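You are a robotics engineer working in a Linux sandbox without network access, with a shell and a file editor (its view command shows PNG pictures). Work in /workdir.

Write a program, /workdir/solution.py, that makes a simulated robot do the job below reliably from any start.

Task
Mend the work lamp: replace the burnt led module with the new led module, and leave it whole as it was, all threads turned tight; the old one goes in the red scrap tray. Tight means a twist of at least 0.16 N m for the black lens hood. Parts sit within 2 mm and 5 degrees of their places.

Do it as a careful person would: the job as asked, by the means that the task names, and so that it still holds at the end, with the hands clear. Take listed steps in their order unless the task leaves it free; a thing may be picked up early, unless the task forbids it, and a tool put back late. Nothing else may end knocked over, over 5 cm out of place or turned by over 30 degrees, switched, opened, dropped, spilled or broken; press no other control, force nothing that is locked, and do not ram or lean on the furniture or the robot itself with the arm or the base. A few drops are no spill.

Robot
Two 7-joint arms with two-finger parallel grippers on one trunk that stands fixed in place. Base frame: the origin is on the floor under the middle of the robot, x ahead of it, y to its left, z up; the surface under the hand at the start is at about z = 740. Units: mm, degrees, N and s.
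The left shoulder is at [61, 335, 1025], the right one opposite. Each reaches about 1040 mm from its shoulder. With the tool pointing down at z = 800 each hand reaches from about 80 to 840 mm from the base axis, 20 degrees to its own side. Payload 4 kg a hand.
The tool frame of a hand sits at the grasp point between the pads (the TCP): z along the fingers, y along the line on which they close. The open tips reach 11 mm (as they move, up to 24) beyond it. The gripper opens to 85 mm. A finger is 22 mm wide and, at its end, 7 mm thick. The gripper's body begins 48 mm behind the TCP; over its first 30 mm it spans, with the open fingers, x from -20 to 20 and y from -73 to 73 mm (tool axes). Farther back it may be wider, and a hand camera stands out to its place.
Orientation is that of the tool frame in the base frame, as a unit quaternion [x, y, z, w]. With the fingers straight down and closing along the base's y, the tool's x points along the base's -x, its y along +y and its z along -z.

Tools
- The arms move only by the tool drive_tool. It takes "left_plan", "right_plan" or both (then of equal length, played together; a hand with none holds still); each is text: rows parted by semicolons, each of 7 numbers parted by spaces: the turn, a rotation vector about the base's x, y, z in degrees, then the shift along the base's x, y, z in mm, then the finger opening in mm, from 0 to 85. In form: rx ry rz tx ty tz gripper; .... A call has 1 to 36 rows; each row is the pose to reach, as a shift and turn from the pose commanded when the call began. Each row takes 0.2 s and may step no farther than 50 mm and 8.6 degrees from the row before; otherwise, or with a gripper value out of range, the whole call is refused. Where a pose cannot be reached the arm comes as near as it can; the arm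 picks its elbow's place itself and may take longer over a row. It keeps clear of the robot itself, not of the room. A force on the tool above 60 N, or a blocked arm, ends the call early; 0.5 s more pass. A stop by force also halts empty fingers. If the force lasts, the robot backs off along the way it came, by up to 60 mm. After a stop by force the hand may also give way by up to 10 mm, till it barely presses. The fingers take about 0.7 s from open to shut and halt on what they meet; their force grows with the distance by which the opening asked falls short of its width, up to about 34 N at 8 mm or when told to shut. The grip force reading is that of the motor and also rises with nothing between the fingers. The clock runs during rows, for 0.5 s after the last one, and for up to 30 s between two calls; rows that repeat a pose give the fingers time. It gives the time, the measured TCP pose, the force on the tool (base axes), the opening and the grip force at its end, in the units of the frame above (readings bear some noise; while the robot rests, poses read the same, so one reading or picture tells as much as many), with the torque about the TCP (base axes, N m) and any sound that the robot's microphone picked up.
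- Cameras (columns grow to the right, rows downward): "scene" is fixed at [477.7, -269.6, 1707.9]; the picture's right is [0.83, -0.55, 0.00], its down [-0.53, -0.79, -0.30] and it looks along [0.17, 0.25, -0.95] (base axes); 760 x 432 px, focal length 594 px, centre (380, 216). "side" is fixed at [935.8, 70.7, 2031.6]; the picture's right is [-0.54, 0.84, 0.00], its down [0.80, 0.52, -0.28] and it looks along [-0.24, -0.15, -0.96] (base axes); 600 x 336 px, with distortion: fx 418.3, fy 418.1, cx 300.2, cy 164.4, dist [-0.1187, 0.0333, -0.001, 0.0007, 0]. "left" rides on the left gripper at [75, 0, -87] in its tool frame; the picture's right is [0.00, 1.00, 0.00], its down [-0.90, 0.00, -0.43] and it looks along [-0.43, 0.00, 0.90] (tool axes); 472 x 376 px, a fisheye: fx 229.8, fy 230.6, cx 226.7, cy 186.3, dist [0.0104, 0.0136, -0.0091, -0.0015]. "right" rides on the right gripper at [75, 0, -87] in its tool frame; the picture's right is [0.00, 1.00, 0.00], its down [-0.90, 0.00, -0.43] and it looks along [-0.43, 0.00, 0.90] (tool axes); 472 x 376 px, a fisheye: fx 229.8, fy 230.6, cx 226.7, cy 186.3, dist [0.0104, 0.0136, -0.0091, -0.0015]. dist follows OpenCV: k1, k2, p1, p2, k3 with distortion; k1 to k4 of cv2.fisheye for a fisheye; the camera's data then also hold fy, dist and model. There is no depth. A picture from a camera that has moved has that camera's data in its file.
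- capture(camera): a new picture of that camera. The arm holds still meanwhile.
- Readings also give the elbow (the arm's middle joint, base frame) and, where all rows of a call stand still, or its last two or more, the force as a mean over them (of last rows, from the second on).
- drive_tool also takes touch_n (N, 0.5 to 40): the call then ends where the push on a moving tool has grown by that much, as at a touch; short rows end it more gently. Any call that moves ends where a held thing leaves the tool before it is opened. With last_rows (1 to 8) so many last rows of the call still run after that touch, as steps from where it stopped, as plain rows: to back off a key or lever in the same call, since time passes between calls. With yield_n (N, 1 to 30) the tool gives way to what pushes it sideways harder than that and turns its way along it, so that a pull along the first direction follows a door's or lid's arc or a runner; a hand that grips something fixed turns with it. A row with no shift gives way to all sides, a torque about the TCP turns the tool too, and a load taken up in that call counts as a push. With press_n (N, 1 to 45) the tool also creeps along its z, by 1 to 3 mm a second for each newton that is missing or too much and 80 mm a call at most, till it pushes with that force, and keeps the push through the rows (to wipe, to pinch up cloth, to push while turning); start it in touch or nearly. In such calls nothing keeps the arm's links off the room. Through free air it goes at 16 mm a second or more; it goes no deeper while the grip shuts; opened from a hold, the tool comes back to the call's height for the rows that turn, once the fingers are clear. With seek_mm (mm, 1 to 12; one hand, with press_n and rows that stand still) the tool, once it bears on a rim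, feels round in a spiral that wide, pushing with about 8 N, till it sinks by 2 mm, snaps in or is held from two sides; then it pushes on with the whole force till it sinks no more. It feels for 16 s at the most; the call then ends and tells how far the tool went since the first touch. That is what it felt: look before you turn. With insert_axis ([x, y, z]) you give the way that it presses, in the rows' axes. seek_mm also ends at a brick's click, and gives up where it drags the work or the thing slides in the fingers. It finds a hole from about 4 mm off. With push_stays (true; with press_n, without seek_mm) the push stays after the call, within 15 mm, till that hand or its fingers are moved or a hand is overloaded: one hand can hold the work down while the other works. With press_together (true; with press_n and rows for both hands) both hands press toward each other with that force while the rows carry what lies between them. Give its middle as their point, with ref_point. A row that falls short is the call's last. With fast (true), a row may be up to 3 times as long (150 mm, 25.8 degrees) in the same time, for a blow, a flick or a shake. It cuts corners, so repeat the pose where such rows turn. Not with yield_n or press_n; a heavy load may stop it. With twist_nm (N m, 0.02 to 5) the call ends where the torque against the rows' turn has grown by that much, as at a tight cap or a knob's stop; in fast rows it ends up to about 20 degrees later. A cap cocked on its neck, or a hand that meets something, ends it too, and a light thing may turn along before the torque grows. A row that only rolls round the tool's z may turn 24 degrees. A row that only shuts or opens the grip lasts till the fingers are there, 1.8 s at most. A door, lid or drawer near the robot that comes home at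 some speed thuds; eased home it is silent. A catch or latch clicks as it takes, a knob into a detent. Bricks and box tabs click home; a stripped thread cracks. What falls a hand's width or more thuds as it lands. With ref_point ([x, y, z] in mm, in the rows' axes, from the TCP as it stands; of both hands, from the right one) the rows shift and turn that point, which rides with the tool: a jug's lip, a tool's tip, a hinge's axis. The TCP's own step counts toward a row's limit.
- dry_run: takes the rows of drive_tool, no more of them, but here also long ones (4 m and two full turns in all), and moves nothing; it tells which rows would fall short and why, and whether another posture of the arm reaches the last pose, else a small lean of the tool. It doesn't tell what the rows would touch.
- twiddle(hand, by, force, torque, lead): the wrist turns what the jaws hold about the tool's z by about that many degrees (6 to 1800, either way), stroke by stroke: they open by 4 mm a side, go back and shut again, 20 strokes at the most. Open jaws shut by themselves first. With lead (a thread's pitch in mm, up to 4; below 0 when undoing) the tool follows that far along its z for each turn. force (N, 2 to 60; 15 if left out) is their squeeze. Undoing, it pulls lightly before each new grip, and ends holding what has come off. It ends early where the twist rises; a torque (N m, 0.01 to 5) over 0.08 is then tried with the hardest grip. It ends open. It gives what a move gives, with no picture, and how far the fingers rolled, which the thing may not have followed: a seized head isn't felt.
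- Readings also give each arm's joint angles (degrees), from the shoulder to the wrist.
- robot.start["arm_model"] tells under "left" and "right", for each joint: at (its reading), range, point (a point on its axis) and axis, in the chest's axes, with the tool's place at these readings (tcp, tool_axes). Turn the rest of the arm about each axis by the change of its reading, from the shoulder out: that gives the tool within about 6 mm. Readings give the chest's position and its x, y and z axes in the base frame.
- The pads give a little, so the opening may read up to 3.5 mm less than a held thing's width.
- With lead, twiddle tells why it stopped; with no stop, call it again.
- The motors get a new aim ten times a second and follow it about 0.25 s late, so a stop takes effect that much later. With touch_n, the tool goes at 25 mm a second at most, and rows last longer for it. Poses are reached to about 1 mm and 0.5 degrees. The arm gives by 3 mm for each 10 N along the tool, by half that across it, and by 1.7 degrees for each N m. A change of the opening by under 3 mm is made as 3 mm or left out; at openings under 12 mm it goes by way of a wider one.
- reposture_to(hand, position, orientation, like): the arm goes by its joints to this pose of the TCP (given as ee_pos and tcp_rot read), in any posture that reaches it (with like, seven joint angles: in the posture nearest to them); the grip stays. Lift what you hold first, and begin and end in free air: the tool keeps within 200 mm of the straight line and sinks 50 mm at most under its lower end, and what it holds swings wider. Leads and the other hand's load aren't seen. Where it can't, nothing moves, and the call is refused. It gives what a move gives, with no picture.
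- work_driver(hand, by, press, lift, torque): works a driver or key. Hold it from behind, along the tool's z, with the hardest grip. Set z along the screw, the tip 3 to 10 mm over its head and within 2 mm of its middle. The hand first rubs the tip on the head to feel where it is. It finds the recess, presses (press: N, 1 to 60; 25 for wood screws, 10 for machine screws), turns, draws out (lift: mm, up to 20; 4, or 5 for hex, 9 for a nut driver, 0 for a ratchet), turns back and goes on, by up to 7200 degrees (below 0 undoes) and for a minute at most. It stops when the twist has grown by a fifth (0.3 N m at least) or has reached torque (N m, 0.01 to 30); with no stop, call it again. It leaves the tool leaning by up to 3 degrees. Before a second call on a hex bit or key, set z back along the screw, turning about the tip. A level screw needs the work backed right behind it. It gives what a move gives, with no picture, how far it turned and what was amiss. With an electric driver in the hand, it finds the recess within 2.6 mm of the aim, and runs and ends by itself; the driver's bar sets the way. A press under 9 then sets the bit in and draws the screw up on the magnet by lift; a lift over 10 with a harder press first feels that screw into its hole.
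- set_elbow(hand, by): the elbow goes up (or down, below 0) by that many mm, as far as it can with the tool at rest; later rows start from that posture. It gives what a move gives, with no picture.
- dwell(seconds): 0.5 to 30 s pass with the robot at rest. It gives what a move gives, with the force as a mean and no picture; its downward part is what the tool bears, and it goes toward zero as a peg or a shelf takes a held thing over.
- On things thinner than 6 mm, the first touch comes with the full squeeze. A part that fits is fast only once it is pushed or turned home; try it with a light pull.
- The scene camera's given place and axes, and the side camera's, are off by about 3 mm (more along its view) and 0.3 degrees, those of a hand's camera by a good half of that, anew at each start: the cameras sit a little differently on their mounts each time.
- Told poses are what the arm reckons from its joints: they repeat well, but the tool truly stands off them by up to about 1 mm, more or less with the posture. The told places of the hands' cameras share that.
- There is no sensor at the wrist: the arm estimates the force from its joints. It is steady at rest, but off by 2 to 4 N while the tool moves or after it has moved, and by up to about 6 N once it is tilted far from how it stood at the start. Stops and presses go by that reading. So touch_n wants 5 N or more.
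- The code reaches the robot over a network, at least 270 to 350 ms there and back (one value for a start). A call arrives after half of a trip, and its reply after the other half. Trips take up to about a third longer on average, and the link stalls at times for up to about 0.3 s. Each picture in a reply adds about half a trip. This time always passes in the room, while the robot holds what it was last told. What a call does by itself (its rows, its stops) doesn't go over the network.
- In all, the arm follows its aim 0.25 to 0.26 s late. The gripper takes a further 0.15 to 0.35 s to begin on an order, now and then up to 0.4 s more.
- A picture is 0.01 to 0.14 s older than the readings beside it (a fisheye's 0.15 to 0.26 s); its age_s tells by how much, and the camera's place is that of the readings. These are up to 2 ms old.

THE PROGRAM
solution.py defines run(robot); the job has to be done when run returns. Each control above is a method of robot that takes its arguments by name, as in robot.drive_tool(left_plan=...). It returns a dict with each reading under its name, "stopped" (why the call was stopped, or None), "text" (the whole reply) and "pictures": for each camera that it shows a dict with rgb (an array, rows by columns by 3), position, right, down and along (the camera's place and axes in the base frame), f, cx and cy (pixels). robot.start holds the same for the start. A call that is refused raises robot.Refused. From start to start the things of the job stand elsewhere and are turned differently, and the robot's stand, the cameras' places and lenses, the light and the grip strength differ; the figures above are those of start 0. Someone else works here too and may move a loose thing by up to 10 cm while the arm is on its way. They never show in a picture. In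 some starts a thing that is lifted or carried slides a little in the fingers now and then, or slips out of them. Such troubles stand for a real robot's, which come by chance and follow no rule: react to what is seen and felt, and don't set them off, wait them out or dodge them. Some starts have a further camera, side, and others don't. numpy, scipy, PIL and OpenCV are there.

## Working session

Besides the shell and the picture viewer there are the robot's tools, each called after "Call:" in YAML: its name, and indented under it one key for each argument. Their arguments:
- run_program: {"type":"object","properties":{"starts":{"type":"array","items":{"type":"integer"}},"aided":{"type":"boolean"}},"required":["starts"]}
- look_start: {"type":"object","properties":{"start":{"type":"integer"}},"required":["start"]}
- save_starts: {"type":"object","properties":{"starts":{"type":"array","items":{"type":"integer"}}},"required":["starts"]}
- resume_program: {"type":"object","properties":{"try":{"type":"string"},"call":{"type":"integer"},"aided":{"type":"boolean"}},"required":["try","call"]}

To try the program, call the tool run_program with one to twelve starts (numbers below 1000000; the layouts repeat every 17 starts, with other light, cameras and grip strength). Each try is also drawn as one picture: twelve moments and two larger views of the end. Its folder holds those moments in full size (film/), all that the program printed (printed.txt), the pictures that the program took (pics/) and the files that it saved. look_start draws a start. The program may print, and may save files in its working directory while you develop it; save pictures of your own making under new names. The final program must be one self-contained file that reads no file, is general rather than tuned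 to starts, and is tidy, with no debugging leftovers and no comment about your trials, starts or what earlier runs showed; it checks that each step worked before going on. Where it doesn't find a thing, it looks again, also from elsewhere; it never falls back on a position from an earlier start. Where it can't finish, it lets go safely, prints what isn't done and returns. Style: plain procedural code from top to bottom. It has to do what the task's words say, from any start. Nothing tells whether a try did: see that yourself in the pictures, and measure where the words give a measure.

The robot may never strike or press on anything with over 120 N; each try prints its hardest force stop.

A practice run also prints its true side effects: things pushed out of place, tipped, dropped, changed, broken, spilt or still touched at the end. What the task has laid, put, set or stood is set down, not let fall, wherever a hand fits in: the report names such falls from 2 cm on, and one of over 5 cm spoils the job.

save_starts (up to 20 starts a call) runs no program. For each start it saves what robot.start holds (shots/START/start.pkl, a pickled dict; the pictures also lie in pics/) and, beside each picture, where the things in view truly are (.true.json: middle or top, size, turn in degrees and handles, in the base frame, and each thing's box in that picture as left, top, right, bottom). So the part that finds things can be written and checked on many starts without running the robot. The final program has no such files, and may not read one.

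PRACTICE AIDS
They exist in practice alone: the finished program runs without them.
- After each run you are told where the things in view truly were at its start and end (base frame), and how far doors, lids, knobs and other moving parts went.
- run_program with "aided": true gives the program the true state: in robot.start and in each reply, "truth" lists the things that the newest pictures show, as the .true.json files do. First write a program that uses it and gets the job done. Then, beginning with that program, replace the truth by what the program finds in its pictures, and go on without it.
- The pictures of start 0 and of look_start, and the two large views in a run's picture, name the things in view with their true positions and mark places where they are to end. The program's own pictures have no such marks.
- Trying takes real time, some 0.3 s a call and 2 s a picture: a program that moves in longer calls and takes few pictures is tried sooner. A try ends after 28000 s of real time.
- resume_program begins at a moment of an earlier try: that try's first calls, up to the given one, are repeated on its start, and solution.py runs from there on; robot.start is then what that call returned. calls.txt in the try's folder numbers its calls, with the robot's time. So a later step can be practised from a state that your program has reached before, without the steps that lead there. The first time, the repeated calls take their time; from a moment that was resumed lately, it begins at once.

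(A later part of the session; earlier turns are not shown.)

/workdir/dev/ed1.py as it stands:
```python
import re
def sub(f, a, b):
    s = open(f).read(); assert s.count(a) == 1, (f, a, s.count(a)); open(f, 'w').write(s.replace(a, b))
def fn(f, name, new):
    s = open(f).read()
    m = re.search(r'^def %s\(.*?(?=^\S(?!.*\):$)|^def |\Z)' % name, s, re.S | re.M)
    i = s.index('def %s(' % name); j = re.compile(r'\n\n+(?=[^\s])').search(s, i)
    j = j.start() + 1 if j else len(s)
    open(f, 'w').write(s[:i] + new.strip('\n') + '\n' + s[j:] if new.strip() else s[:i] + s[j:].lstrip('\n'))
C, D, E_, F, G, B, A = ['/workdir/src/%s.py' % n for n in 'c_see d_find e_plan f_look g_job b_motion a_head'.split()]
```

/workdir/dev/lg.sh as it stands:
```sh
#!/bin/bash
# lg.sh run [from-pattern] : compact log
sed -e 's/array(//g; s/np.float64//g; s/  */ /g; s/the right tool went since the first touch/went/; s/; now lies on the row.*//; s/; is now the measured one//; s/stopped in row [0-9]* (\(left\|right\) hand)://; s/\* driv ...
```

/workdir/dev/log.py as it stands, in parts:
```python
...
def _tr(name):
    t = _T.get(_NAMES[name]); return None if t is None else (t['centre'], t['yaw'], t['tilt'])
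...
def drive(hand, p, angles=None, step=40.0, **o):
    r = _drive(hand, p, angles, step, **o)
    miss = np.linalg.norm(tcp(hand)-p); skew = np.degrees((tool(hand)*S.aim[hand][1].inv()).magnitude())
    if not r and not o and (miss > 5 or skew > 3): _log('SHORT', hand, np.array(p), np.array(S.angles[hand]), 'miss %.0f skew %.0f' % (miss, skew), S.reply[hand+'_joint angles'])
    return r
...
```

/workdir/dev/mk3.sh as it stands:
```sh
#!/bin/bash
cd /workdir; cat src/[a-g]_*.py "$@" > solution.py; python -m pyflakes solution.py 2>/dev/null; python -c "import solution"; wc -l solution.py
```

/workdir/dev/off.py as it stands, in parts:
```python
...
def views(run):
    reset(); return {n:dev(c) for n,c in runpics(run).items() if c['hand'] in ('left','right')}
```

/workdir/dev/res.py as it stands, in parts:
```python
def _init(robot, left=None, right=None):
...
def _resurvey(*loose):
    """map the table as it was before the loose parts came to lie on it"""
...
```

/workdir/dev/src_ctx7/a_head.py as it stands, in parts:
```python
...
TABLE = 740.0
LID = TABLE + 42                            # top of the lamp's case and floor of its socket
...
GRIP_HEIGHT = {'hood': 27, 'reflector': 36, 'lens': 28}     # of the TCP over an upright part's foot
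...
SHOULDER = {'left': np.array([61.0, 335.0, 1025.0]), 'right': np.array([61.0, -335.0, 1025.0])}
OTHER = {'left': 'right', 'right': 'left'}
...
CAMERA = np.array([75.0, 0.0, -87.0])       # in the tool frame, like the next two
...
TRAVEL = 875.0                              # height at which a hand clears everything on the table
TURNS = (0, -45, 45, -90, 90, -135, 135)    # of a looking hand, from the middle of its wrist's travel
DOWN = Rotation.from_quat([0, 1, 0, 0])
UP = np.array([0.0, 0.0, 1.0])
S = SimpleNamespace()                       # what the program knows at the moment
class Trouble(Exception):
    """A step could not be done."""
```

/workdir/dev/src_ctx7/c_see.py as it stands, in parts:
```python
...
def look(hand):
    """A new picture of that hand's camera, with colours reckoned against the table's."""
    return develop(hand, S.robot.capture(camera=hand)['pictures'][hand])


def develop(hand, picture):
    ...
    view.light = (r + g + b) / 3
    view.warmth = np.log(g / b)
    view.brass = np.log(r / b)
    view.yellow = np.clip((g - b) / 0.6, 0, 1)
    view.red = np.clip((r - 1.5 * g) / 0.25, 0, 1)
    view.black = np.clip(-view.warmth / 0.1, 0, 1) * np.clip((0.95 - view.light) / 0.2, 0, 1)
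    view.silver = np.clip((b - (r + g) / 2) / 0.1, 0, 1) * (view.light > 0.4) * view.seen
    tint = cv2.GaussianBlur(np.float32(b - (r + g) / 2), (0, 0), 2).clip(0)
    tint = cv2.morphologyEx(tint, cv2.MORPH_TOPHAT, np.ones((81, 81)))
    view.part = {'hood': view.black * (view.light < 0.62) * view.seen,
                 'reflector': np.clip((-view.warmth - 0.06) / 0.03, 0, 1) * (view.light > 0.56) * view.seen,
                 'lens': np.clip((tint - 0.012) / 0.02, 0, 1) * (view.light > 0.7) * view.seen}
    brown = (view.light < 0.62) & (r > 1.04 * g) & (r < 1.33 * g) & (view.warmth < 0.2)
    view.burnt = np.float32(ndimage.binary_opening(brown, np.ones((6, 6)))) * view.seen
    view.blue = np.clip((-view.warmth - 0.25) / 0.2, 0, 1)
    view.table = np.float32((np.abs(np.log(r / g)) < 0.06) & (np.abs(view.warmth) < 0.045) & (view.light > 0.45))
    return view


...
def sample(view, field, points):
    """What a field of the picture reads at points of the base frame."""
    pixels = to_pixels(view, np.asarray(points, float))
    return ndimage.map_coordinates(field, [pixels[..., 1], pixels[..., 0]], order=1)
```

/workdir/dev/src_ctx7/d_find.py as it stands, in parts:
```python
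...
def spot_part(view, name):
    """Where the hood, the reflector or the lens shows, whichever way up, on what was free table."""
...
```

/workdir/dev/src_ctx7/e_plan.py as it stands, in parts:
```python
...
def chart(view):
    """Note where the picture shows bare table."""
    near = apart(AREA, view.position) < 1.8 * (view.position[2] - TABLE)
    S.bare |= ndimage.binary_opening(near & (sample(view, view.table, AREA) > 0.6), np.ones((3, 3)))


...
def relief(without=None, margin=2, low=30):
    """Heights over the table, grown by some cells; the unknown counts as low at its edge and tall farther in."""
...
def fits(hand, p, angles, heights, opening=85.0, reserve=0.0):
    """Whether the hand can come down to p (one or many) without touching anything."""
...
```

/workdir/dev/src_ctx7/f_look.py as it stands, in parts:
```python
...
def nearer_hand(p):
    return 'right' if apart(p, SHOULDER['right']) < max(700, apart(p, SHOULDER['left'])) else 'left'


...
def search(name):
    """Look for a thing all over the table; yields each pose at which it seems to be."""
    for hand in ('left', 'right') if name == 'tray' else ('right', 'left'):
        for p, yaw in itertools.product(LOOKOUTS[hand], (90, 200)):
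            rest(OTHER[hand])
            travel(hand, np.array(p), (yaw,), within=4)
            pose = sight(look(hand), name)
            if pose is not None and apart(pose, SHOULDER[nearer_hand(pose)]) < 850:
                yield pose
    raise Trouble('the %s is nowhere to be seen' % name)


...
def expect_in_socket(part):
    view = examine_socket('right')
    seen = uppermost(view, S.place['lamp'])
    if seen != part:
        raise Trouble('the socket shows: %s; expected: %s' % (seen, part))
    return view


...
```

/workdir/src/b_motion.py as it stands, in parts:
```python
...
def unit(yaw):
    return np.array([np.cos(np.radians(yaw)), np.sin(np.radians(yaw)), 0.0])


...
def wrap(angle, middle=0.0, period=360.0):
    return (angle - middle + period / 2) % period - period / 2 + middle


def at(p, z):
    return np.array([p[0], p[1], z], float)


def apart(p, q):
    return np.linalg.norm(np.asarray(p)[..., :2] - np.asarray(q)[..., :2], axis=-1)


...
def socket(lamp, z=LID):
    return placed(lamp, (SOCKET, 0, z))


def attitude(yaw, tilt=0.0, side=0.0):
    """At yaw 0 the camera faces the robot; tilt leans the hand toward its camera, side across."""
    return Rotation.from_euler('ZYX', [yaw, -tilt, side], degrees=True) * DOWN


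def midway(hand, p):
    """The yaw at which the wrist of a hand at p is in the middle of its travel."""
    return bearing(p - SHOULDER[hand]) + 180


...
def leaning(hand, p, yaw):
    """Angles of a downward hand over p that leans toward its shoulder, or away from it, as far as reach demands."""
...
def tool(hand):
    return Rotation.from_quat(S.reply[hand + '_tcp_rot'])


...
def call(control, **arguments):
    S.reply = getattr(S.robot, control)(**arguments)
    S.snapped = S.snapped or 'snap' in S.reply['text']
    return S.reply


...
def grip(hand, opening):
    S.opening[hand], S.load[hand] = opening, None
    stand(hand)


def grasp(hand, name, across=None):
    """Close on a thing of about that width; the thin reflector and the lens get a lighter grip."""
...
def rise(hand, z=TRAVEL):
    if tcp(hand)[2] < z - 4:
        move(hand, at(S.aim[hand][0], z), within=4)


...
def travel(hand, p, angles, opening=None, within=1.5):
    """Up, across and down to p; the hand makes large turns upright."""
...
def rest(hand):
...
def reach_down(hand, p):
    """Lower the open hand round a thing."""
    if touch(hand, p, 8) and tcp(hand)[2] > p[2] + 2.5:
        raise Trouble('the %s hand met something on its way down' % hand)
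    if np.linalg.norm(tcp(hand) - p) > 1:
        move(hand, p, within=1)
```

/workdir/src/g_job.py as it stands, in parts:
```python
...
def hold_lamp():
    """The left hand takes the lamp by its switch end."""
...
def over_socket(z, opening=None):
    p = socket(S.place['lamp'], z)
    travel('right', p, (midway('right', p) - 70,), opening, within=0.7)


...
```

View /tmp/a.png

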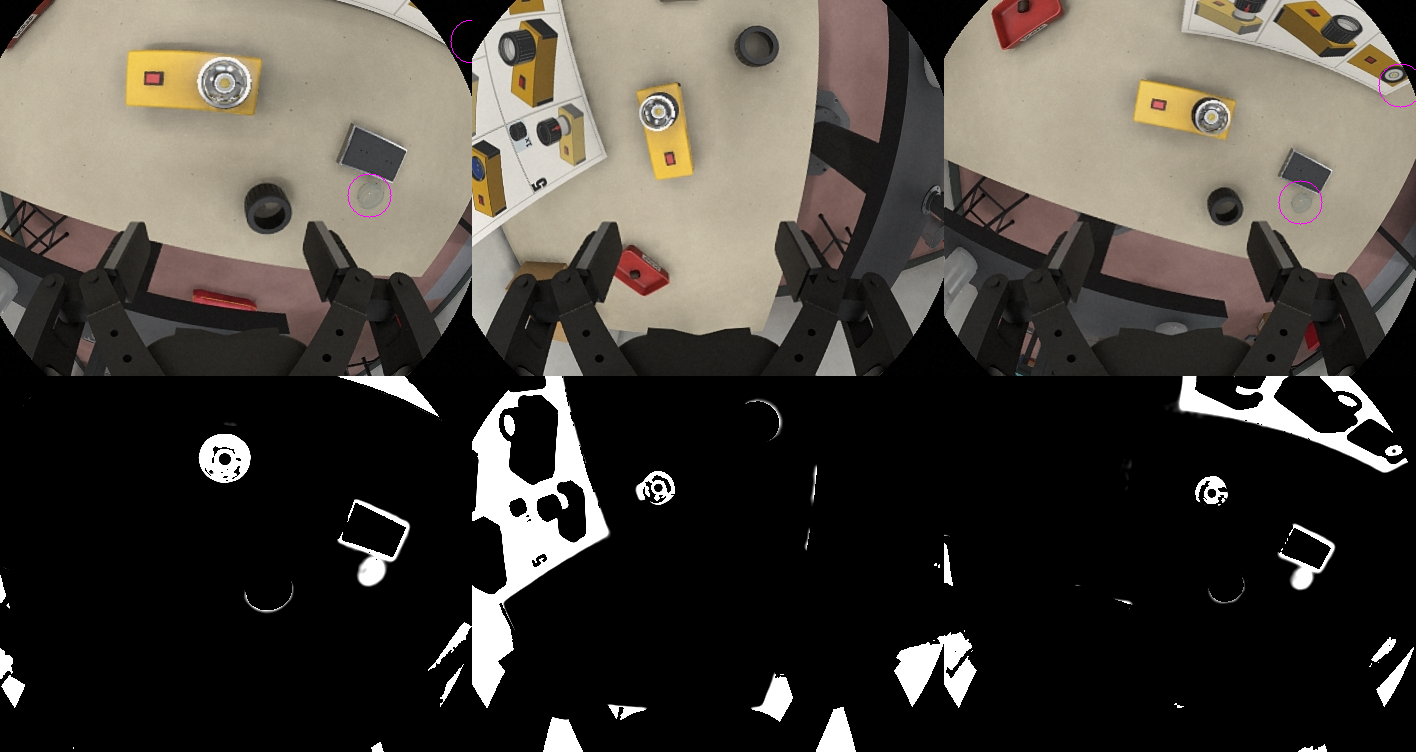

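```bash
cd /workdir/dev && cat > ed2.py <<'EOF'
from ed1 import *
sub(C, '''    tint = cv2.morphologyEx(tint, cv2.MORPH_TOPHAT, np.ones((81, 81)))
''', '''    tint = cv2.morphologyEx(tint, cv2.MORPH_TOPHAT, np.ones((81, 81))) * (view.light > 0.7)
    tint = cv2.morphologyEx(tint, cv2.MORPH_OPEN, np.ones((9, 9)))
''')
sub(C, '''np.clip((tint - 0.012) / 0.02, 0, 1) * (view.light > 0.7) * view.seen}''', '''np.clip((tint - 0.012) / 0.02, 0, 1) * view.seen}''')
fn(F, 'hover', '''
def vantage(hand, p, z=TRAVEL, turns=TURNS):
    """TCP and angles that bring the camera straight above p, at height z if there is room for that; or None."""
    heights = relief()
    for height, turn in itertools.product((z, z + 20, TRAVEL, TRAVEL + 60), turns):
        yaw = midway(hand, p) + turn
        angles = leaning(hand, p + CAMERA[0] * unit(yaw), yaw)
        spot = at(p - attitude(*angles).apply(CAMERA), height)
        if fits(hand, spot - 8 * UP, angles, heights, S.opening[hand], reserve=-8):
            return spot, angles
    return None


def hover(hand, p, z=TRAVEL, turns=TURNS):
    """A picture from straight above p."""
    if not (S.holding and hand == 'right'):
        rest(OTHER[hand])
    pose = vantage(hand, p, z, turns)
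    if pose is None:
        raise Trouble('the %s hand cannot look at %s' % (hand, np.round(p[:2])))
    travel(hand, *pose)
    view = look(hand)
    chart(view)
    return view
''')
sub(F, '''apart(pose, SHOULDER[nearer_hand(pose)]) < 850:''', '''vantage(nearer_hand(pose), pose):''')
EOF
python ed2.py; cat > t2.py <<'EOF'
import sys, re
from off import *
def truth_track(run):
    out = []
    for l in open(f'/workdir/runs/{run}/log.txt'):
        m = re.search(r'#(\d+).*SLIP made \w+ (reflector|lens).* lens \(\[([-\d., ]+)\]', l)
        if m: out.append((int(m[1]), np.array(eval(m[3]))))
        m = re.search(r'#(\d+)\s+grasp \w+ lens', l)
        if m: out.append((int(m[1]), None))
    return out
def places(run):
    out = []
    for l in open(f'/workdir/runs/{run}/log.txt'):
        m = re.search(r"#(\d+)\s+examine \w+ (lamp|tray) -> \(array\(\[([-\d., ]+)\]", l)
        if m: out.append((int(m[1]), m[2], np.array(eval(m[3]))))
    return out
for run in sys.argv[1:]:
    tt = truth_track(run)
    if not tt: continue
    V = views(run); S.bare[:] = False; S.place = {}
    for n in sorted(V)[:4]: chart(V[n])
    res = []
    for n in sorted(V):
        t = ([None] + [p for k, p in tt if k < n])[-1]
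        if t is None or t[2] > 765: continue
        for k, name, p in places(run):
            if k < n: S.place[name] = p
        v = V[n]
        if sample(v, v.seen, t[None])[0] < 0.5 or apart(t, v.position) > 1.5*(v.position[2]-TABLE): continue
        p = spot_part(v, 'lens')
        res.append('%d:%s' % (n, '-' if p is None else '%.0f' % apart(p, t)))
    print(run, ' '.join(res))
EOF
R="059_start14 059_start66 059_start67 059_start69 058_start52 058_start9 058_start3 058_start12 058_start16 058_start32 058_start56"
python t2.py $R; mkdir -p /tmp/old; cp /workdir/src/c_see.py /tmp/old/new_c.py; cp src_ctx7/c_see.py /workdir/src/c_see.py; echo OLD; python t2.py $R; cp /tmp/old/new_c.py /workdir/src/c_see.py
```

```text
059_start14 149:11 153:10 157:153 161:157 164:3 167:159 195:13 199:10 225:48 229:12 233:10 243:12 247:10 285:12 293:17 344:10 380:11 391:10 395:12 399:10 409:12 413:10 417:48 421:4 435:12 439:10 443:123 446:120 449:116 460:49 464:12 468:11 480:12 484:10 488:48 492:4 503:10 512:11 520:11 523:7 527:5 532:12 536:11 546:12 557:10 567:12 571:10 583:11 594:10 604:12 608:10 618:11 630:11 640:12 644:11 654:11 663:11 673:12 677:11 687:12 695:10 705:12 709:12 722:12 730:10
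059_start66 235:- 239:51 243:59 247:64 250:64 253:4 265:177 269:10 273:8 278:14 283:10 287:8 325:10 329:6 350:6 358:6 380:8 411:8 421:8 425:10 430:8 435:15 442:10 446:8 450:6 455:141 468:11 472:8 476:6 480:11 486:8 491:14 496:10 500:9 504:6 508:143 523:8 535:8 543:2 547:4 557:0 560:3 564:2 569:4 574:3 582:2 590:2 594:2
059_start67 98:82 102:85 106:91 110:98 113:98 128:238 163:4 168:4 178:142 182:144 193:218 197:2 201:3 207:8 213:4 217:2 243:5 247:2 251:5 255:4 260:8 265:3 269:1 308:4 312:0 315:1 328:6 331:3 333:2 335:1 337:5 339:1 341:1 343:6 347:- 352:2 356:6 359:3 361:2 363:1 365:4 370:3 375:4 380:4 385:4 390:4
059_start69 402:2 406:2 410:1 417:165 436:3 447:115 451:3 466:3 481:3 528:2 532:3 561:2 565:3 570:3 575:3 579:3 598:3 610:3 622:1 627:3 637:1 640:2 644:1 649:3 654:2 665:2 677:1 682:3
058_start52 274:92 278:90 282:117 286:115 289:2 336:135 340:3 344:416 354:4 358:417 362:136 366:9 379:416 388:415 399:2 403:3 407:416 412:3 416:416 428:3 437:416 448:3 452:4 456:415 461:3 465:414 475:4 483:417 494:2 498:2 502:417 507:3 511:416 521:3 529:416 540:2 544:3 548:416 553:4 557:416 569:3 579:415 590:3 594:3 598:415 603:4 607:3 617:3 625:416 636:2 640:4 644:416 649:2 653:4 663:5 671:416 682:2 686:3 691:417
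058_start9 77:3 81:117 85:127 88:129 91:3 103:132 135:4 139:4 147:165 151:139 163:1 167:4 171:4 183:5 187:4 212:4 216:5 220:4 224:5 234:4 238:4 276:5 305:9 313:7 341:4 345:5 349:2 353:4 357:4 361:3 383:6 403:4 453:4 466:4 470:4 474:4 485:4 489:5 493:2 512:3 516:4 520:1 524:4 528:4 540:4 544:4 548:2 565:4 577:5 585:3 589:7 597:3 601:4 611:2 619:3 627:4 631:7 641:3 644:10 648:5 658:9 666:5 674:3 678:4
058_start12 364:- 368:8 372:5 379:5 390:- 394:- 397:- 411:- 415:16 420:13 425:15 429:17 458:- 462:15 466:17 471:13 476:15 480:16 484:106 499:16 508:17 516:18 520:16 524:19
058_start32 241:79 245:84 249:85 253:92 256:92 259:2 277:168 309:3 313:1 323:2 327:2 365:3 391:8 399:- 426:2 467:2 478:3 482:3 495:2 507:2 512:2 520:226 534:188 538:190 542:186 546:6 554:187 558:2 562:194 570:2 598:2 602:1 633:3 637:2 647:3 651:1 659:224 671:2 679:2 687:2 691:3
058_start56 
OLD
059_start14 149:129 153:- 157:151 161:157 164:- 167:159 195:- 199:- 225:59 229:- 233:- 243:431 247:- 285:- 293:17 344:- 380:- 391:- 395:- 399:- 409:- 413:- 417:59 421:4 435:98 439:105 443:124 446:124 449:130 460:60 464:- 468:- 480:- 484:- 488:60 492:4 503:- 512:- 520:- 523:- 527:354 532:- 536:- 546:431 557:- 567:- 571:- 583:432 594:- 604:- 608:- 618:431 630:- 640:- 644:- 654:433 663:- 673:- 677:- 687:433 695:- 705:- 709:- 722:433 730:-
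059_start66 235:- 239:- 243:58 247:62 250:64 253:4 265:167 269:162 273:8 278:169 283:162 287:8 325:163 329:6 350:6 358:6 380:8 411:8 421:8 425:163 430:8 435:169 442:10 446:8 450:166 455:155 468:10 472:8 476:168 480:10 486:8 491:171 496:164 500:8 504:167 508:157 523:8 535:8 543:2 547:4 557:0 560:2 564:0 569:4 574:2 582:1 590:2 594:0
059_start67 98:81 102:85 106:90 110:98 113:96 128:238 163:140 168:144 178:139 182:135 193:234 197:2 201:2 207:5 213:2 217:2 243:2 247:1 251:2 255:2 260:4 265:2 269:1 308:2 312:3 315:1 328:4 331:3 333:232 335:236 337:220 339:227 341:1 343:7 347:12 352:2 356:3 359:3 361:233 363:236 365:197 370:2 375:2 380:2 385:2 390:2
059_start69 402:2 406:2 410:2 417:168 436:4 447:115 451:4 466:4 481:4 528:2 532:3 561:2 565:3 570:2 575:3 579:3 598:3 610:3 622:1 627:3 637:1 640:2 644:2 649:3 654:2 665:2 677:1 682:2
058_start52 274:91 278:90 282:116 286:115 289:95 336:124 340:96 344:97 354:96 358:97 362:124 366:9 379:416 388:415 399:2 403:3 407:416 412:3 416:417 428:3 437:417 448:3 452:4 456:416 461:3 465:415 475:3 483:417 494:2 498:2 502:417 507:2 511:416 521:3 529:416 540:2 544:3 548:416 553:4 557:416 569:3 579:271 590:3 594:3 598:416 603:3 607:3 617:3 625:416 636:2 640:4 644:416 649:2 653:416 663:4 671:416 682:2 686:3 691:417
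058_start9 77:3 81:117 85:126 88:128 91:3 103:132 135:154 139:157 147:159 151:154 163:126 167:2 171:2 183:388 187:2 212:2 216:4 220:2 224:3 234:387 238:3 276:2 305:5 313:6 341:3 345:2 349:4 353:2 357:3 361:1 383:3 403:2 453:2 466:2 470:2 474:2 485:384 489:3 493:127 512:3 516:3 520:131 524:3 528:3 540:386 544:2 548:131 565:3 577:2 585:2 589:6 597:3 601:2 611:387 619:3 627:3 631:6 641:3 644:10 648:7 658:449 666:462 674:3 678:2
058_start12 364:113 368:8 372:5 379:85 390:- 394:- 397:211 411:- 415:16 420:13 425:16 429:17 458:108 462:14 466:17 471:13 476:15 480:16 484:108 499:16 508:17 516:18 520:16 524:19
058_start32 241:76 245:82 249:83 253:92 256:91 259:80 277:168 309:0 313:2 323:1 327:4 365:1 391:4 399:8 426:2 467:2 478:2 482:1 495:3 507:3 512:4 520:235 534:188 538:190 542:185 546:8 554:187 558:1 562:194 570:3 598:0 602:3 633:1 637:2 647:2 651:3 659:235 671:4 679:4 687:2 691:4
058_start56 
```

```bash
cd /workdir && dev/lg.sh 059_start52 put_back_hood | tail -22; tail -3 runs/059_start52/calls.txt; cat > dev/r1.py <<'EOF'

def run(robot):
    _init(robot)
    _resurvey()
    hold_lamp()
    expect_in_socket('hood')
    over_socket(LID + 75, 85)
    reach_down('right', socket(S.place['lamp'], LID + GRIP_HEIGHT['hood']))
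    grasp('right', 'hood')
    call('dwell', seconds=1)
    t0 = np.array(S.reply['right_torque']); a0 = S.angles['right'].copy(); p = S.aim['right'][0]
    print('start', t0, S.reply['right_grip_force'])
    for k in range(1, 26):
        drive('right', p, a0 + (0.4 * k, 0, 0))
        S.robot.capture(camera='scene') if k % 8 == 0 else None
        yaw = (tool('right') * DOWN.inv()).as_euler('ZYX', degrees=True)[0]
        print(k, 'turn %.2f' % wrap(yaw - a0[0]), 'Tz %.3f' % (S.reply['right_torque'][2] - t0[2]), _tr('hood')[1], _tr('lamp')[1])
    grip('right', 85); rise('right'); rest('left')
EOF
dev/mk3.sh dev/log.py dev/res.py dev/r1.py
```

```text
 687.1 #320 hold_lamp
 694.1 #323 {'touch_n': 6} right [ 574.1 -202.6 855. ] F [0, -0.2, -0.7] w 0.0 [" TOUCH
 697.4 #325 feel_lens -> 49.200000000000045
 697.4 #325 fetch hood reflector
 697.4 #325 hold_lamp
 701.4 #328 examine_socket right -> ([ 574.1, -201.7, 0. ]), 'true', [ 573.6, -201.9, 0. ]))
 701.4 #328 uppermost . [ 562.3 -169.8 -69.5] -> reflector
 701.4 #328 stand_up hood
 707.7 #332 examine right hood -> ([ 567.8, -389.6, 0. ]), 'true', ([568, -391, 758], -102, 0))
 707.7 #332 examine_part right hood -> ('upright', [ 567.5, -390.4, 0. ]), 'true', ([568, -391, 758], -102, 0))
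 713.7 #336 confirm right hood -> ('true', ([568, -391, 758], -102, 0))
 720.7 #338 grasp right hood 58 -> ([ 567.5, -390.2, 767.5]), 58, 35.3)
 723.0 #339 held right hood [ 0.7 -0.4 8.6 154.2 0. ] at [ 566. -390. 876.]
 735.6 #346 {'touch_n': 7.0} right [ 574.8 -201.6 817.4] F [1.6, -0.6, -0.1] w 58.0 [" TOUCH
 753.0 #347 {'press_n': 8, 'seek_mm': 3} right [ 573.6 -200.1 814. ] F [2.6, -8.9, 8.5] w 58.0 ['went: [-1.5, 1.2, -3.4]']
 817.6 #348 * twiddle {'hand': 'right', 'by': 900, 'force': 40, 'lead': 2, 'torque': 0.3} right [ 574.7 -201.1 811.7] F [1, -1.4, -0.4] w 71.6 ['fingers rolled: 850.0']
 856.6 #349 * twiddle {'hand': 'right', 'by': 900, 'force': 40, 'lead': 2, 'torque': 0.3} right [ 573.4 -201. 812.3] F [1, -1.8, -0.4] w 72.4 ['fingers rolled: 218.0', 'stopped: the twist at the wrist rose to the torque asked for'
 860.1 #351 put_back_lamp
 869.9 #355 * reposture_to {'hand': 'left', 'position': [(577.8745424884031), (-53.53032735679212), (945)], 'orientation': [(0.6224024757559469), (-0.6425507811649669), (0.399727956146031), (0.19990300866289057)], 'like': [(-11.20
 872.6 #356 * reposture_to {'hand': 'left', 'position': [(578.2213112179759), (141.2795863391532), (945)], 'orientation': [(0.608034695286058), (-0.7513005690391299), (0.23870040028809913), (0.09414554260384136)], 'like': [(-9.6),
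 875.0 #357 * reposture_to {'hand': 'left', 'position': [(488.26302151644984), (407.85376290955236), (1010.899019863766)], 'orientation': [(0.7097300693940214), (-0.7044545854713254), (0.004576003865697393), (0.002454749478425339)
 876.3 #358 END {'lamp': ([562, -169, 765], -69, 0), 'tray': ([390, 67, 754], -54, 0), 'hood': ([574, -201, 801], -79, 0), 'reflector': ([574, -200, 797], -64, 0), 'new module': ([574, -200, 788], 111, 0), 'old module': ([403, 77,
356 872.6 s reposture_to
357 875.0 s reposture_to
358 876.3 s drive_tool
1706 solution.py
```

Call:
resume_program:
  try: "059_start52"
  call: 358
  aided: true

```text
start 52: the program ran to its end; ended at 1010 s after 85 calls; force stops 0; side effects: none; picture: runs/060_start52/film.png
truly, at the start (base frame, mm): yellow lamp body middle [560.0, -172.0, 765.0], turned -69.0 degrees; reflector middle [572.0, -204.0, 797.0], turned -69.0 degrees; lens middle [572.0, -204.0, 818.0], turned -69.0 degrees; new led module middle [299.0, -96.0, 750.0], turned 73.0 degrees; black lens hood middle [572.0, -204.0, 801.0], turned -69.0 degrees; burnt led module middle [572.0, -204.0, 788.0], turned -69.0 degrees; scrap tray top [390.0, 67.0, 744.0], turned -54.0 degrees; red scrap tray middle [390.0, 67.0, 754.0], turned -54.0 degrees; work lamp leaflet middle [774.0, -204.0, 873.0], turned -101.0 degrees
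truly, at the end (base frame, mm): yellow lamp body middle [562.0, -169.0, 765.0], turned -69.0 degrees; reflector middle [574.0, -200.0, 797.0], turned -64.0 degrees; lens middle [574.0, -200.0, 818.0], turned -52.0 degrees; new led module middle [574.0, -200.0, 788.0], turned 111.0 degrees; black lens hood middle [574.0, -200.0, 801.0], turned -70.0 degrees; burnt led module middle [403.0, 77.0, 754.0], turned -94.0 degrees; scrap tray top [390.0, 67.0, 744.0], turned -54.0 degrees; work lamp leaflet middle [774.0, -204.0, 873.0], turned -101.0 degrees; returns carton middle [815.0, 320.0, 795.0], turned -84.0 degrees; red scrap tray middle [390.0, 67.0, 754.0], turned -54.0 degrees
truly, parts that move: light switch rocker turns from -7 (shut) to 7 (open) degrees: 7 at the start, 7 to 7 on the way, 7 at the end
start [-0.2 -0.   0.4] 35.3
1 turn 0.22 Tz -0.050 -79.0 -69.0
2 turn 0.48 Tz -0.140 -79.0 -69.0
3 turn 0.99 Tz -0.150 -78.0 -69.0
4 turn 0.99 Tz -0.110 -78.0 -69.0
5 turn 1.65 Tz -0.180 -78.0 -69.0
6 turn 2.27 Tz -0.310 -77.0 -69.0
7 turn 2.27 Tz -0.270 -77.0 -69.0
8 turn 2.78 Tz -0.420 -76.0 -69.0
9 turn 3.45 Tz -0.380 -76.0 -69.0
10 turn 3.55 Tz -0.380 -76.0 -69.0
11 turn 4.06 Tz -0.520 -75.0 -69.0
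12 turn 4.68 Tz -0.470 -75.0 -69.0
13 turn 4.68 Tz -0.400 -75.0 -69.0
14 turn 5.19 Tz -0.520 -74.0 -69.0
15 turn 5.96 Tz -0.480 -74.0 -69.0
16 turn 6.11 Tz -0.480 -73.0 -69.0
17 turn 6.22 Tz -0.410 -73.0 -69.0
18 turn 6.98 Tz -0.420 -72.0 -69.0
19 turn 7.09 Tz -0.370 -72.0 -69.0
20 turn 7.70 Tz -0.380 -72.0 -69.0
21 turn 8.22 Tz -0.410 -71.0 -69.0
22 turn 8.32 Tz -0.390 -71.0 -69.0
23 turn 9.09 Tz -0.430 -70.0 -69.0
24 turn 9.34 Tz -0.500 -70.0 -69.0
25 turn 9.71 Tz -0.430 -70.0 -69.0
```

```bash
cd /workdir && cat > dev/r1.py <<'EOF'

def run(robot):
    _init(robot)
    _resurvey()
    hold_lamp()
    expect_in_socket('hood')
    over_socket(LID + 75, 85)
    reach_down('right', socket(S.place['lamp'], LID + GRIP_HEIGHT['hood']))
    grasp('right', 'hood')
    call('dwell', seconds=1)
    a0 = S.angles['right'].copy(); p = S.aim['right'][0]
    print('start', S.reply['right_torque'], S.reply['right_grip_force'])
    for name, ks in (('undo', range(3, 61, 3)), ('tighten', range(57, -22, -3))):
        out = []
        for k in ks:
            drive('right', p, a0 + (k, 0, 0))
            call('dwell', seconds=0.5)
            out.append('%d:%.2f' % (_tr('hood')[1], S.reply['right_torque'][2]))
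            if name == 'tighten' and S.reply['right_torque'][2] > 1.0: break
        print(name, ' '.join(out))
    grip('right', 85); rise('right')
    a0 = S.angles['right'].copy(); p = S.aim['right'][0]
    for name, ks in (('air undo', range(3, 25, 3)), ('air tighten', range(21, -4, -3))):
        out = []
        for k in ks:
            drive('right', p, a0 + (k, 0, 0)); call('dwell', seconds=0.5)
            out.append('%.2f' % S.reply['right_torque'][2])
        print(name, ' '.join(out))
    rest('left')
EOF
dev/mk3.sh dev/log.py dev/res.py dev/r1.py
```

```text
1717 solution.py
```

Call:
resume_program:
  try: "059_start52"
  call: 358
  aided: true

```text
start 52: the program ran to its end; ended at 1129 s after 177 calls; force stops 0; side effects: none; picture: runs/061_start52/film.png
truly, at the start (base frame, mm): yellow lamp body middle [560.0, -172.0, 765.0], turned -69.0 degrees; reflector middle [572.0, -204.0, 797.0], turned -69.0 degrees; lens middle [572.0, -204.0, 818.0], turned -69.0 degrees; new led module middle [299.0, -96.0, 750.0], turned 73.0 degrees; black lens hood middle [572.0, -204.0, 801.0], turned -69.0 degrees; burnt led module middle [572.0, -204.0, 788.0], turned -69.0 degrees; scrap tray top [390.0, 67.0, 744.0], turned -54.0 degrees; red scrap tray middle [390.0, 67.0, 754.0], turned -54.0 degrees; work lamp leaflet middle [774.0, -204.0, 873.0], turned -101.0 degrees
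truly, at the end (base frame, mm): yellow lamp body middle [563.0, -168.0, 765.0], turned -69.0 degrees; reflector middle [575.0, -199.0, 797.0], turned -63.0 degrees; lens middle [575.0, -199.0, 818.0], turned -51.0 degrees; new led module middle [575.0, -200.0, 788.0], turned 111.0 degrees; black lens hood middle [575.0, -200.0, 801.0], turned -82.0 degrees; burnt led module middle [403.0, 77.0, 754.0], turned -94.0 degrees; scrap tray top [390.0, 67.0, 744.0], turned -54.0 degrees; work lamp leaflet middle [774.0, -204.0, 873.0], turned -101.0 degrees; returns carton middle [815.0, 320.0, 795.0], turned -84.0 degrees; red scrap tray middle [390.0, 67.0, 754.0], turned -54.0 degrees
truly, parts that move: light switch rocker turns from -7 (shut) to 7 (open) degrees: 7 at the start, 7 to 7 on the way, 7 at the end
start [-0.2, 0.05, 0.15] 36.0
undo -77:-0.05 -73:-0.04 -70:-0.07 -68:-0.02 -64:-0.05 -61:0.10 -58:0.12 -55:0.25 -52:0.30 -49:0.24 -46:0.13 -43:0.28 -40:0.03 -37:0.22 -34:0.14 -31:0.18 -28:0.32 -25:0.23 -22:0.22 -19:0.15
tighten -22:0.23 -25:0.24 -28:0.30 -31:0.27 -34:0.14 -37:0.07 -40:0.25 -43:0.01 -46:0.22 -49:0.29 -52:0.23 -55:0.34 -58:0.24 -61:0.30 -64:0.30 -67:0.56 -70:0.32 -73:0.28 -75:0.28 -79:0.52 -81:0.43 -83:1.23
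air undo 0.36 0.21 0.15 0.20 0.22 0.25 0.09 0.25
air tighten 0.35 0.16 0.21 0.20 0.20 0.20 0.30 0.28 0.22
```

```bash
cd /workdir && cat > dev/tight.py <<'EOF'

_run3 = run
def run(robot):
    _run3(robot)
    S.home.clear(); S.leverage = np.inf
    hold_lamp()
    expect_in_socket('hood')
    over_socket(LID + 75, 85)
    reach_down('right', socket(S.place['lamp'], LID + GRIP_HEIGHT['hood']))
    grasp('right', 'hood')
    a0 = S.angles['right'].copy(); p = S.aim['right'][0]
    T = {}
    for k in range(3, 55, 3):
        drive('right', p, a0 + (k, 0, 0)); T[k] = S.reply['right_torque'][2]
    free = np.mean([T[k] for k in T if k > 33])
    print('undo', ' '.join('%.2f' % (free - T[k]) for k in list(T)[:11]))
    for k in [30, 12] + list(range(6, -40, -2)):
        drive('right', p, a0 + (k, 0, 0))
        if S.reply['right_torque'][2] - free > 0.6: break
    print('hard stop at', k, S.reply['right_torque'][2] - free)
    grip('right', 85); rise('right'); rest('left')
EOF
dev/mk3.sh dev/log.py dev/tight.py
```

```text
1683 solution.py
```

Call:
run_program:
  starts: [71,72,73,74,75,76,77,78]
  aided: true

```text
start 71: the program ran to its end; ended at 940 s after 390 calls; force stops 0; side effects: none; picture: runs/062_start71/film.png
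truly, at the start (base frame, mm): yellow lamp body middle [555.0, -85.0, 765.0], turned -113.0 degrees; reflector middle [542.0, -117.0, 797.0], turned -113.0 degrees; lens middle [542.0, -117.0, 818.0], turned -113.0 degrees; new led module middle [421.0, -361.0, 750.0], turned 148.0 degrees; black lens hood middle [542.0, -117.0, 801.0], turned -113.0 degrees; burnt led module middle [542.0, -117.0, 788.0], turned -113.0 degrees; scrap tray top [448.0, 121.0, 744.0], turned -94.0 degrees; work lamp leaflet middle [766.0, -286.0, 873.0], turned -91.0 degrees; red scrap tray middle [448.0, 121.0, 754.0], turned -94.0 degrees
truly, at the end (base frame, mm): yellow lamp body middle [561.0, -85.0, 765.0], turned -113.0 degrees; reflector middle [548.0, -117.0, 797.0], turned -124.0 degrees; lens middle [548.0, -117.0, 818.0], turned -124.0 degrees; new led module middle [548.0, -116.0, 788.0], turned -113.0 degrees; black lens hood middle [548.0, -116.0, 801.0], turned -160.0 degrees; burnt led module middle [460.0, 134.0, 754.0], turned -83.0 degrees; scrap tray top [448.0, 121.0, 744.0], turned -94.0 degrees; work lamp leaflet middle [766.0, -286.0, 873.0], turned -91.0 degrees; red scrap tray middle [448.0, 121.0, 754.0], turned -94.0 degrees; returns carton middle [865.0, 370.0, 795.0], turned -84.0 degrees
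truly, parts that move: light switch rocker turns from -7 (shut) to 7 (open) degrees: 7 at the start, 7 to 7 on the way, 7 at the end
The lamp is mended.
undo 0.08 0.14 0.21 0.19 0.07 0.11 0.05 -0.05 -0.04 -0.07 -0.03
hard stop at -4 0.8471428571428571

start 72: the program ran to its end; ended at 1289 s after 578 calls; force stops 0; side effects: none; picture: runs/062_start72/film.png
truly, at the start (base frame, mm): yellow lamp body middle [604.0, -98.0, 765.0], turned -74.0 degrees; reflector middle [613.0, -130.0, 797.0], turned -74.0 degrees; lens middle [613.0, -130.0, 818.0], turned -74.0 degrees; new led module middle [686.0, 50.0, 750.0], turned -156.0 degrees; black lens hood middle [613.0, -130.0, 801.0], turned -74.0 degrees; burnt led module middle [613.0, -130.0, 788.0], turned -74.0 degrees; scrap tray top [670.0, 302.0, 744.0], turned -119.0 degrees; red scrap tray middle [670.0, 302.0, 754.0], turned -119.0 degrees; work lamp leaflet middle [893.0, -204.0, 873.0], turned -92.0 degrees
truly, at the end (base frame, mm): yellow lamp body middle [605.0, -73.0, 765.0], turned -74.0 degrees; reflector middle [615.0, -105.0, 797.0], turned -49.0 degrees; lens middle [614.0, -105.0, 818.0], turned -44.0 degrees; new led module middle [615.0, -105.0, 788.0], turned 106.0 degrees; black lens hood middle [615.0, -105.0, 801.0], turned -108.0 degrees; burnt led module middle [685.0, 302.0, 754.0], turned 125.0 degrees; scrap tray top [670.0, 302.0, 744.0], turned -119.0 degrees; red scrap tray middle [670.0, 302.0, 754.0], turned -119.0 degrees
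Trouble: the new module is not in its socket.
The lamp is mended.
undo 0.21 0.30 0.15 0.03 -0.05 0.08 0.05 0.05 0.00 0.01 0.07
hard stop at -8 1.1357142857142857

start 73: the program ran to its end; ended at 1201 s after 559 calls; force stops 0; side effects: none; picture: runs/062_start73/film.png
truly, at the start (base frame, mm): yellow lamp body middle [652.0, 99.0, 765.0], turned -118.0 degrees; reflector middle [636.0, 69.0, 797.0], turned -118.0 degrees; lens middle [636.0, 69.0, 818.0], turned -118.0 degrees; new led module middle [555.0, -129.0, 750.0], turned 168.0 degrees; black lens hood middle [636.0, 69.0, 801.0], turned -118.0 degrees; burnt led module middle [636.0, 69.0, 788.0], turned -118.0 degrees; scrap tray top [596.0, 261.0, 744.0], turned -93.0 degrees; red scrap tray middle [596.0, 261.0, 754.0], turned -93.0 degrees
truly, at the end (base frame, mm): yellow lamp body middle [615.0, 3.0, 765.0], turned -109.0 degrees; reflector middle [604.0, -30.0, 797.0], turned -111.0 degrees; lens middle [604.0, -30.0, 818.0], turned -115.0 degrees; new led module middle [604.0, -29.0, 788.0], turned 71.0 degrees; black lens hood middle [603.0, -30.0, 801.0], turned -53.0 degrees; burnt led module middle [607.0, 263.0, 754.0], turned 114.0 degrees; scrap tray top [596.0, 261.0, 744.0], turned -93.0 degrees; red scrap tray middle [596.0, 261.0, 754.0], turned -93.0 degrees; returns carton middle [865.0, 420.0, 795.0], turned -84.0 degrees
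truly, parts that move: light switch rocker turns from -7 (shut) to 7 (open) degrees: 7 at the start, 7 to 7 on the way, 7 at the end
Trouble: the hood is no longer where it was.
The lamp is mended.
undo 0.38 0.39 0.46 0.29 0.25 0.03 -0.06 -0.03 -0.01 0.07 -0.00
hard stop at -4 1.1314285714285715

start 74: the program ran to its end; ended at 1049 s after 471 calls; force stops 0; side effects: none; picture: runs/062_start74/film.png
truly, at the start (base frame, mm): yellow lamp body middle [612.0, -67.0, 765.0], turned -135.0 degrees; reflector middle [588.0, -91.0, 797.0], turned -135.0 degrees; lens middle [588.0, -91.0, 818.0], turned -135.0 degrees; new led module middle [770.0, -78.0, 750.0], turned -117.0 degrees; black lens hood middle [588.0, -91.0, 801.0], turned -135.0 degrees; burnt led module middle [588.0, -91.0, 788.0], turned -135.0 degrees; scrap tray top [574.0, 179.0, 744.0], turned -124.0 degrees; red scrap tray middle [574.0, 179.0, 754.0], turned -124.0 degrees
truly, at the end (base frame, mm): yellow lamp body middle [610.0, -66.0, 765.0], turned -110.0 degrees; reflector middle [598.0, -98.0, 797.0], turned -95.0 degrees; lens middle [598.0, -98.0, 818.0], turned -89.0 degrees; new led module middle [598.0, -98.0, 788.0], turned 70.0 degrees; black lens hood middle [598.0, -98.0, 801.0], turned -133.0 degrees; burnt led module middle [587.0, 171.0, 754.0], turned 107.0 degrees; scrap tray top [574.0, 179.0, 744.0], turned -124.0 degrees; red scrap tray middle [574.0, 179.0, 754.0], turned -124.0 degrees
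Trouble: the hood slipped out of the right hand.
The lamp is mended.
undo 0.21 0.11 0.19 -0.01 0.21 0.27 0.03 0.06 0.07 0.11 0.14
hard stop at -2 0.6085714285714287

start 75: the program ran to its end; ended at 880 s after 360 calls; force stops 0; side effects: none; picture: runs/062_start75/film.png
truly, at the start (base frame, mm): yellow lamp body middle [459.0, -69.0, 765.0], turned -85.0 degrees; reflector middle [462.0, -102.0, 797.0], turned -85.0 degrees; lens middle [462.0, -102.0, 818.0], turned -85.0 degrees; new led module middle [659.0, -335.0, 750.0], turned -30.0 degrees; black lens hood middle [462.0, -102.0, 801.0], turned -85.0 degrees; burnt led module middle [462.0, -102.0, 788.0], turned -85.0 degrees; scrap tray top [692.0, 63.0, 744.0], turned -28.0 degrees; work lamp leaflet middle [844.0, -293.0, 873.0], turned -96.0 degrees; red scrap tray middle [692.0, 63.0, 754.0], turned -28.0 degrees
truly, at the end (base frame, mm): yellow lamp body middle [461.0, -65.0, 765.0], turned -84.0 degrees; reflector middle [465.0, -98.0, 797.0], turned -73.0 degrees; lens middle [465.0, -98.0, 818.0], turned -73.0 degrees; new led module middle [465.0, -99.0, 788.0], turned 96.0 degrees; black lens hood middle [465.0, -99.0, 801.0], turned -112.0 degrees; burnt led module middle [702.0, 74.0, 754.0], turned -77.0 degrees; scrap tray top [692.0, 63.0, 744.0], turned -28.0 degrees; work lamp leaflet middle [844.0, -293.0, 873.0], turned -96.0 degrees
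The lamp is mended.
undo 0.14 0.25 0.09 0.17 0.16 0.22 0.07 0.21 0.00 -0.03 0.04
hard stop at -2 0.8300000000000001

start 76: the program ran to its end; ended at 929 s after 406 calls; force stops 0; side effects: none; picture: runs/062_start76/film.png
truly, at the start (base frame, mm): yellow lamp body middle [564.0, -126.0, 765.0], turned -108.0 degrees; reflector middle [553.0, -158.0, 797.0], turned -108.0 degrees; lens middle [553.0, -158.0, 818.0], turned -108.0 degrees; new led module middle [670.0, -136.0, 750.0], turned -137.0 degrees; black lens hood middle [553.0, -158.0, 801.0], turned -108.0 degrees; burnt led module middle [553.0, -158.0, 788.0], turned -108.0 degrees; scrap tray top [718.0, 100.0, 744.0], turned -117.0 degrees; red scrap tray middle [718.0, 100.0, 754.0], turned -117.0 degrees
truly, at the end (base frame, mm): yellow lamp body middle [562.0, -126.0, 765.0], turned -108.0 degrees; reflector middle [552.0, -159.0, 797.0], turned -69.0 degrees; lens middle [552.0, -159.0, 818.0], turned -69.0 degrees; new led module middle [552.0, -158.0, 788.0], turned 72.0 degrees; black lens hood middle [552.0, -159.0, 801.0], turned -128.0 degrees; burnt led module middle [723.0, 110.0, 754.0], turned -73.0 degrees; scrap tray top [718.0, 100.0, 744.0], turned -117.0 degrees
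The lamp is mended.
undo 0.06 0.28 0.33 0.38 0.08 -0.08 -0.01 -0.02 0.05 -0.06 -0.03
hard stop at -2 0.6528571428571428

start 77: the program ran to its end; ended at 867 s after 367 calls; force stops 0; side effects: none; picture: runs/062_start77/film.png
truly, at the start (base frame, mm): yellow lamp body middle [572.0, 31.0, 765.0], turned -79.0 degrees; reflector middle [578.0, -2.0, 797.0], turned -79.0 degrees; lens middle [578.0, -2.0, 818.0], turned -79.0 degrees; new led module middle [723.0, 22.0, 750.0], turned 34.0 degrees; black lens hood middle [578.0, -2.0, 801.0], turned -79.0 degrees; burnt led module middle [578.0, -2.0, 788.0], turned -79.0 degrees; scrap tray top [732.0, 173.0, 744.0], turned -70.0 degrees; red scrap tray middle [732.0, 173.0, 754.0], turned -70.0 degrees
truly, at the end (base frame, mm): yellow lamp body middle [570.0, 32.0, 765.0], turned -78.0 degrees; reflector middle [576.0, -1.0, 797.0], turned -49.0 degrees; lens middle [576.0, -1.0, 818.0], turned -47.0 degrees; new led module middle [577.0, -2.0, 788.0], turned 102.0 degrees; black lens hood middle [577.0, -2.0, 801.0], turned -111.0 degrees; burnt led module middle [743.0, 172.0, 754.0], turned 111.0 degrees; scrap tray top [732.0, 173.0, 744.0], turned -70.0 degrees; red scrap tray middle [732.0, 173.0, 754.0], turned -70.0 degrees
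The lamp is mended.
undo 0.18 0.24 0.12 0.23 0.24 0.10 0.03 -0.13 -0.13 -0.15 -0.14
hard stop at -2 0.6828571428571428

start 78: the program ran to its end; ended at 950 s after 419 calls; force stops 0; side effects: none; picture: runs/062_start78/film.png
truly, at the start (base frame, mm): yellow lamp body middle [563.0, -55.0, 765.0], turned -119.0 degrees; reflector middle [547.0, -84.0, 797.0], turned -119.0 degrees; lens middle [547.0, -84.0, 818.0], turned -119.0 degrees; new led module middle [443.0, -204.0, 750.0], turned -113.0 degrees; black lens hood middle [547.0, -84.0, 801.0], turned -119.0 degrees; burnt led module middle [547.0, -84.0, 788.0], turned -119.0 degrees; scrap tray top [549.0, 209.0, 744.0], turned -102.0 degrees; red scrap tray middle [549.0, 209.0, 754.0], turned -102.0 degrees
truly, at the end (base frame, mm): yellow lamp body middle [564.0, -54.0, 765.0], turned -118.0 degrees; reflector middle [548.0, -83.0, 797.0], turned -100.0 degrees; lens middle [548.0, -84.0, 818.0], turned -100.0 degrees; new led module middle [548.0, -84.0, 788.0], turned 62.0 degrees; black lens hood middle [547.0, -84.0, 801.0], turned -146.0 degrees; burnt led module middle [560.0, 209.0, 754.0], turned 110.0 degrees; scrap tray top [549.0, 209.0, 744.0], turned -102.0 degrees; red scrap tray middle [549.0, 209.0, 754.0], turned -102.0 degrees
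The lamp is mended.
undo 0.23 0.17 0.10 0.15 0.20 0.01 0.16 0.06 0.03 -0.09 0.00
hard stop at -4 0.9357142857142857
```

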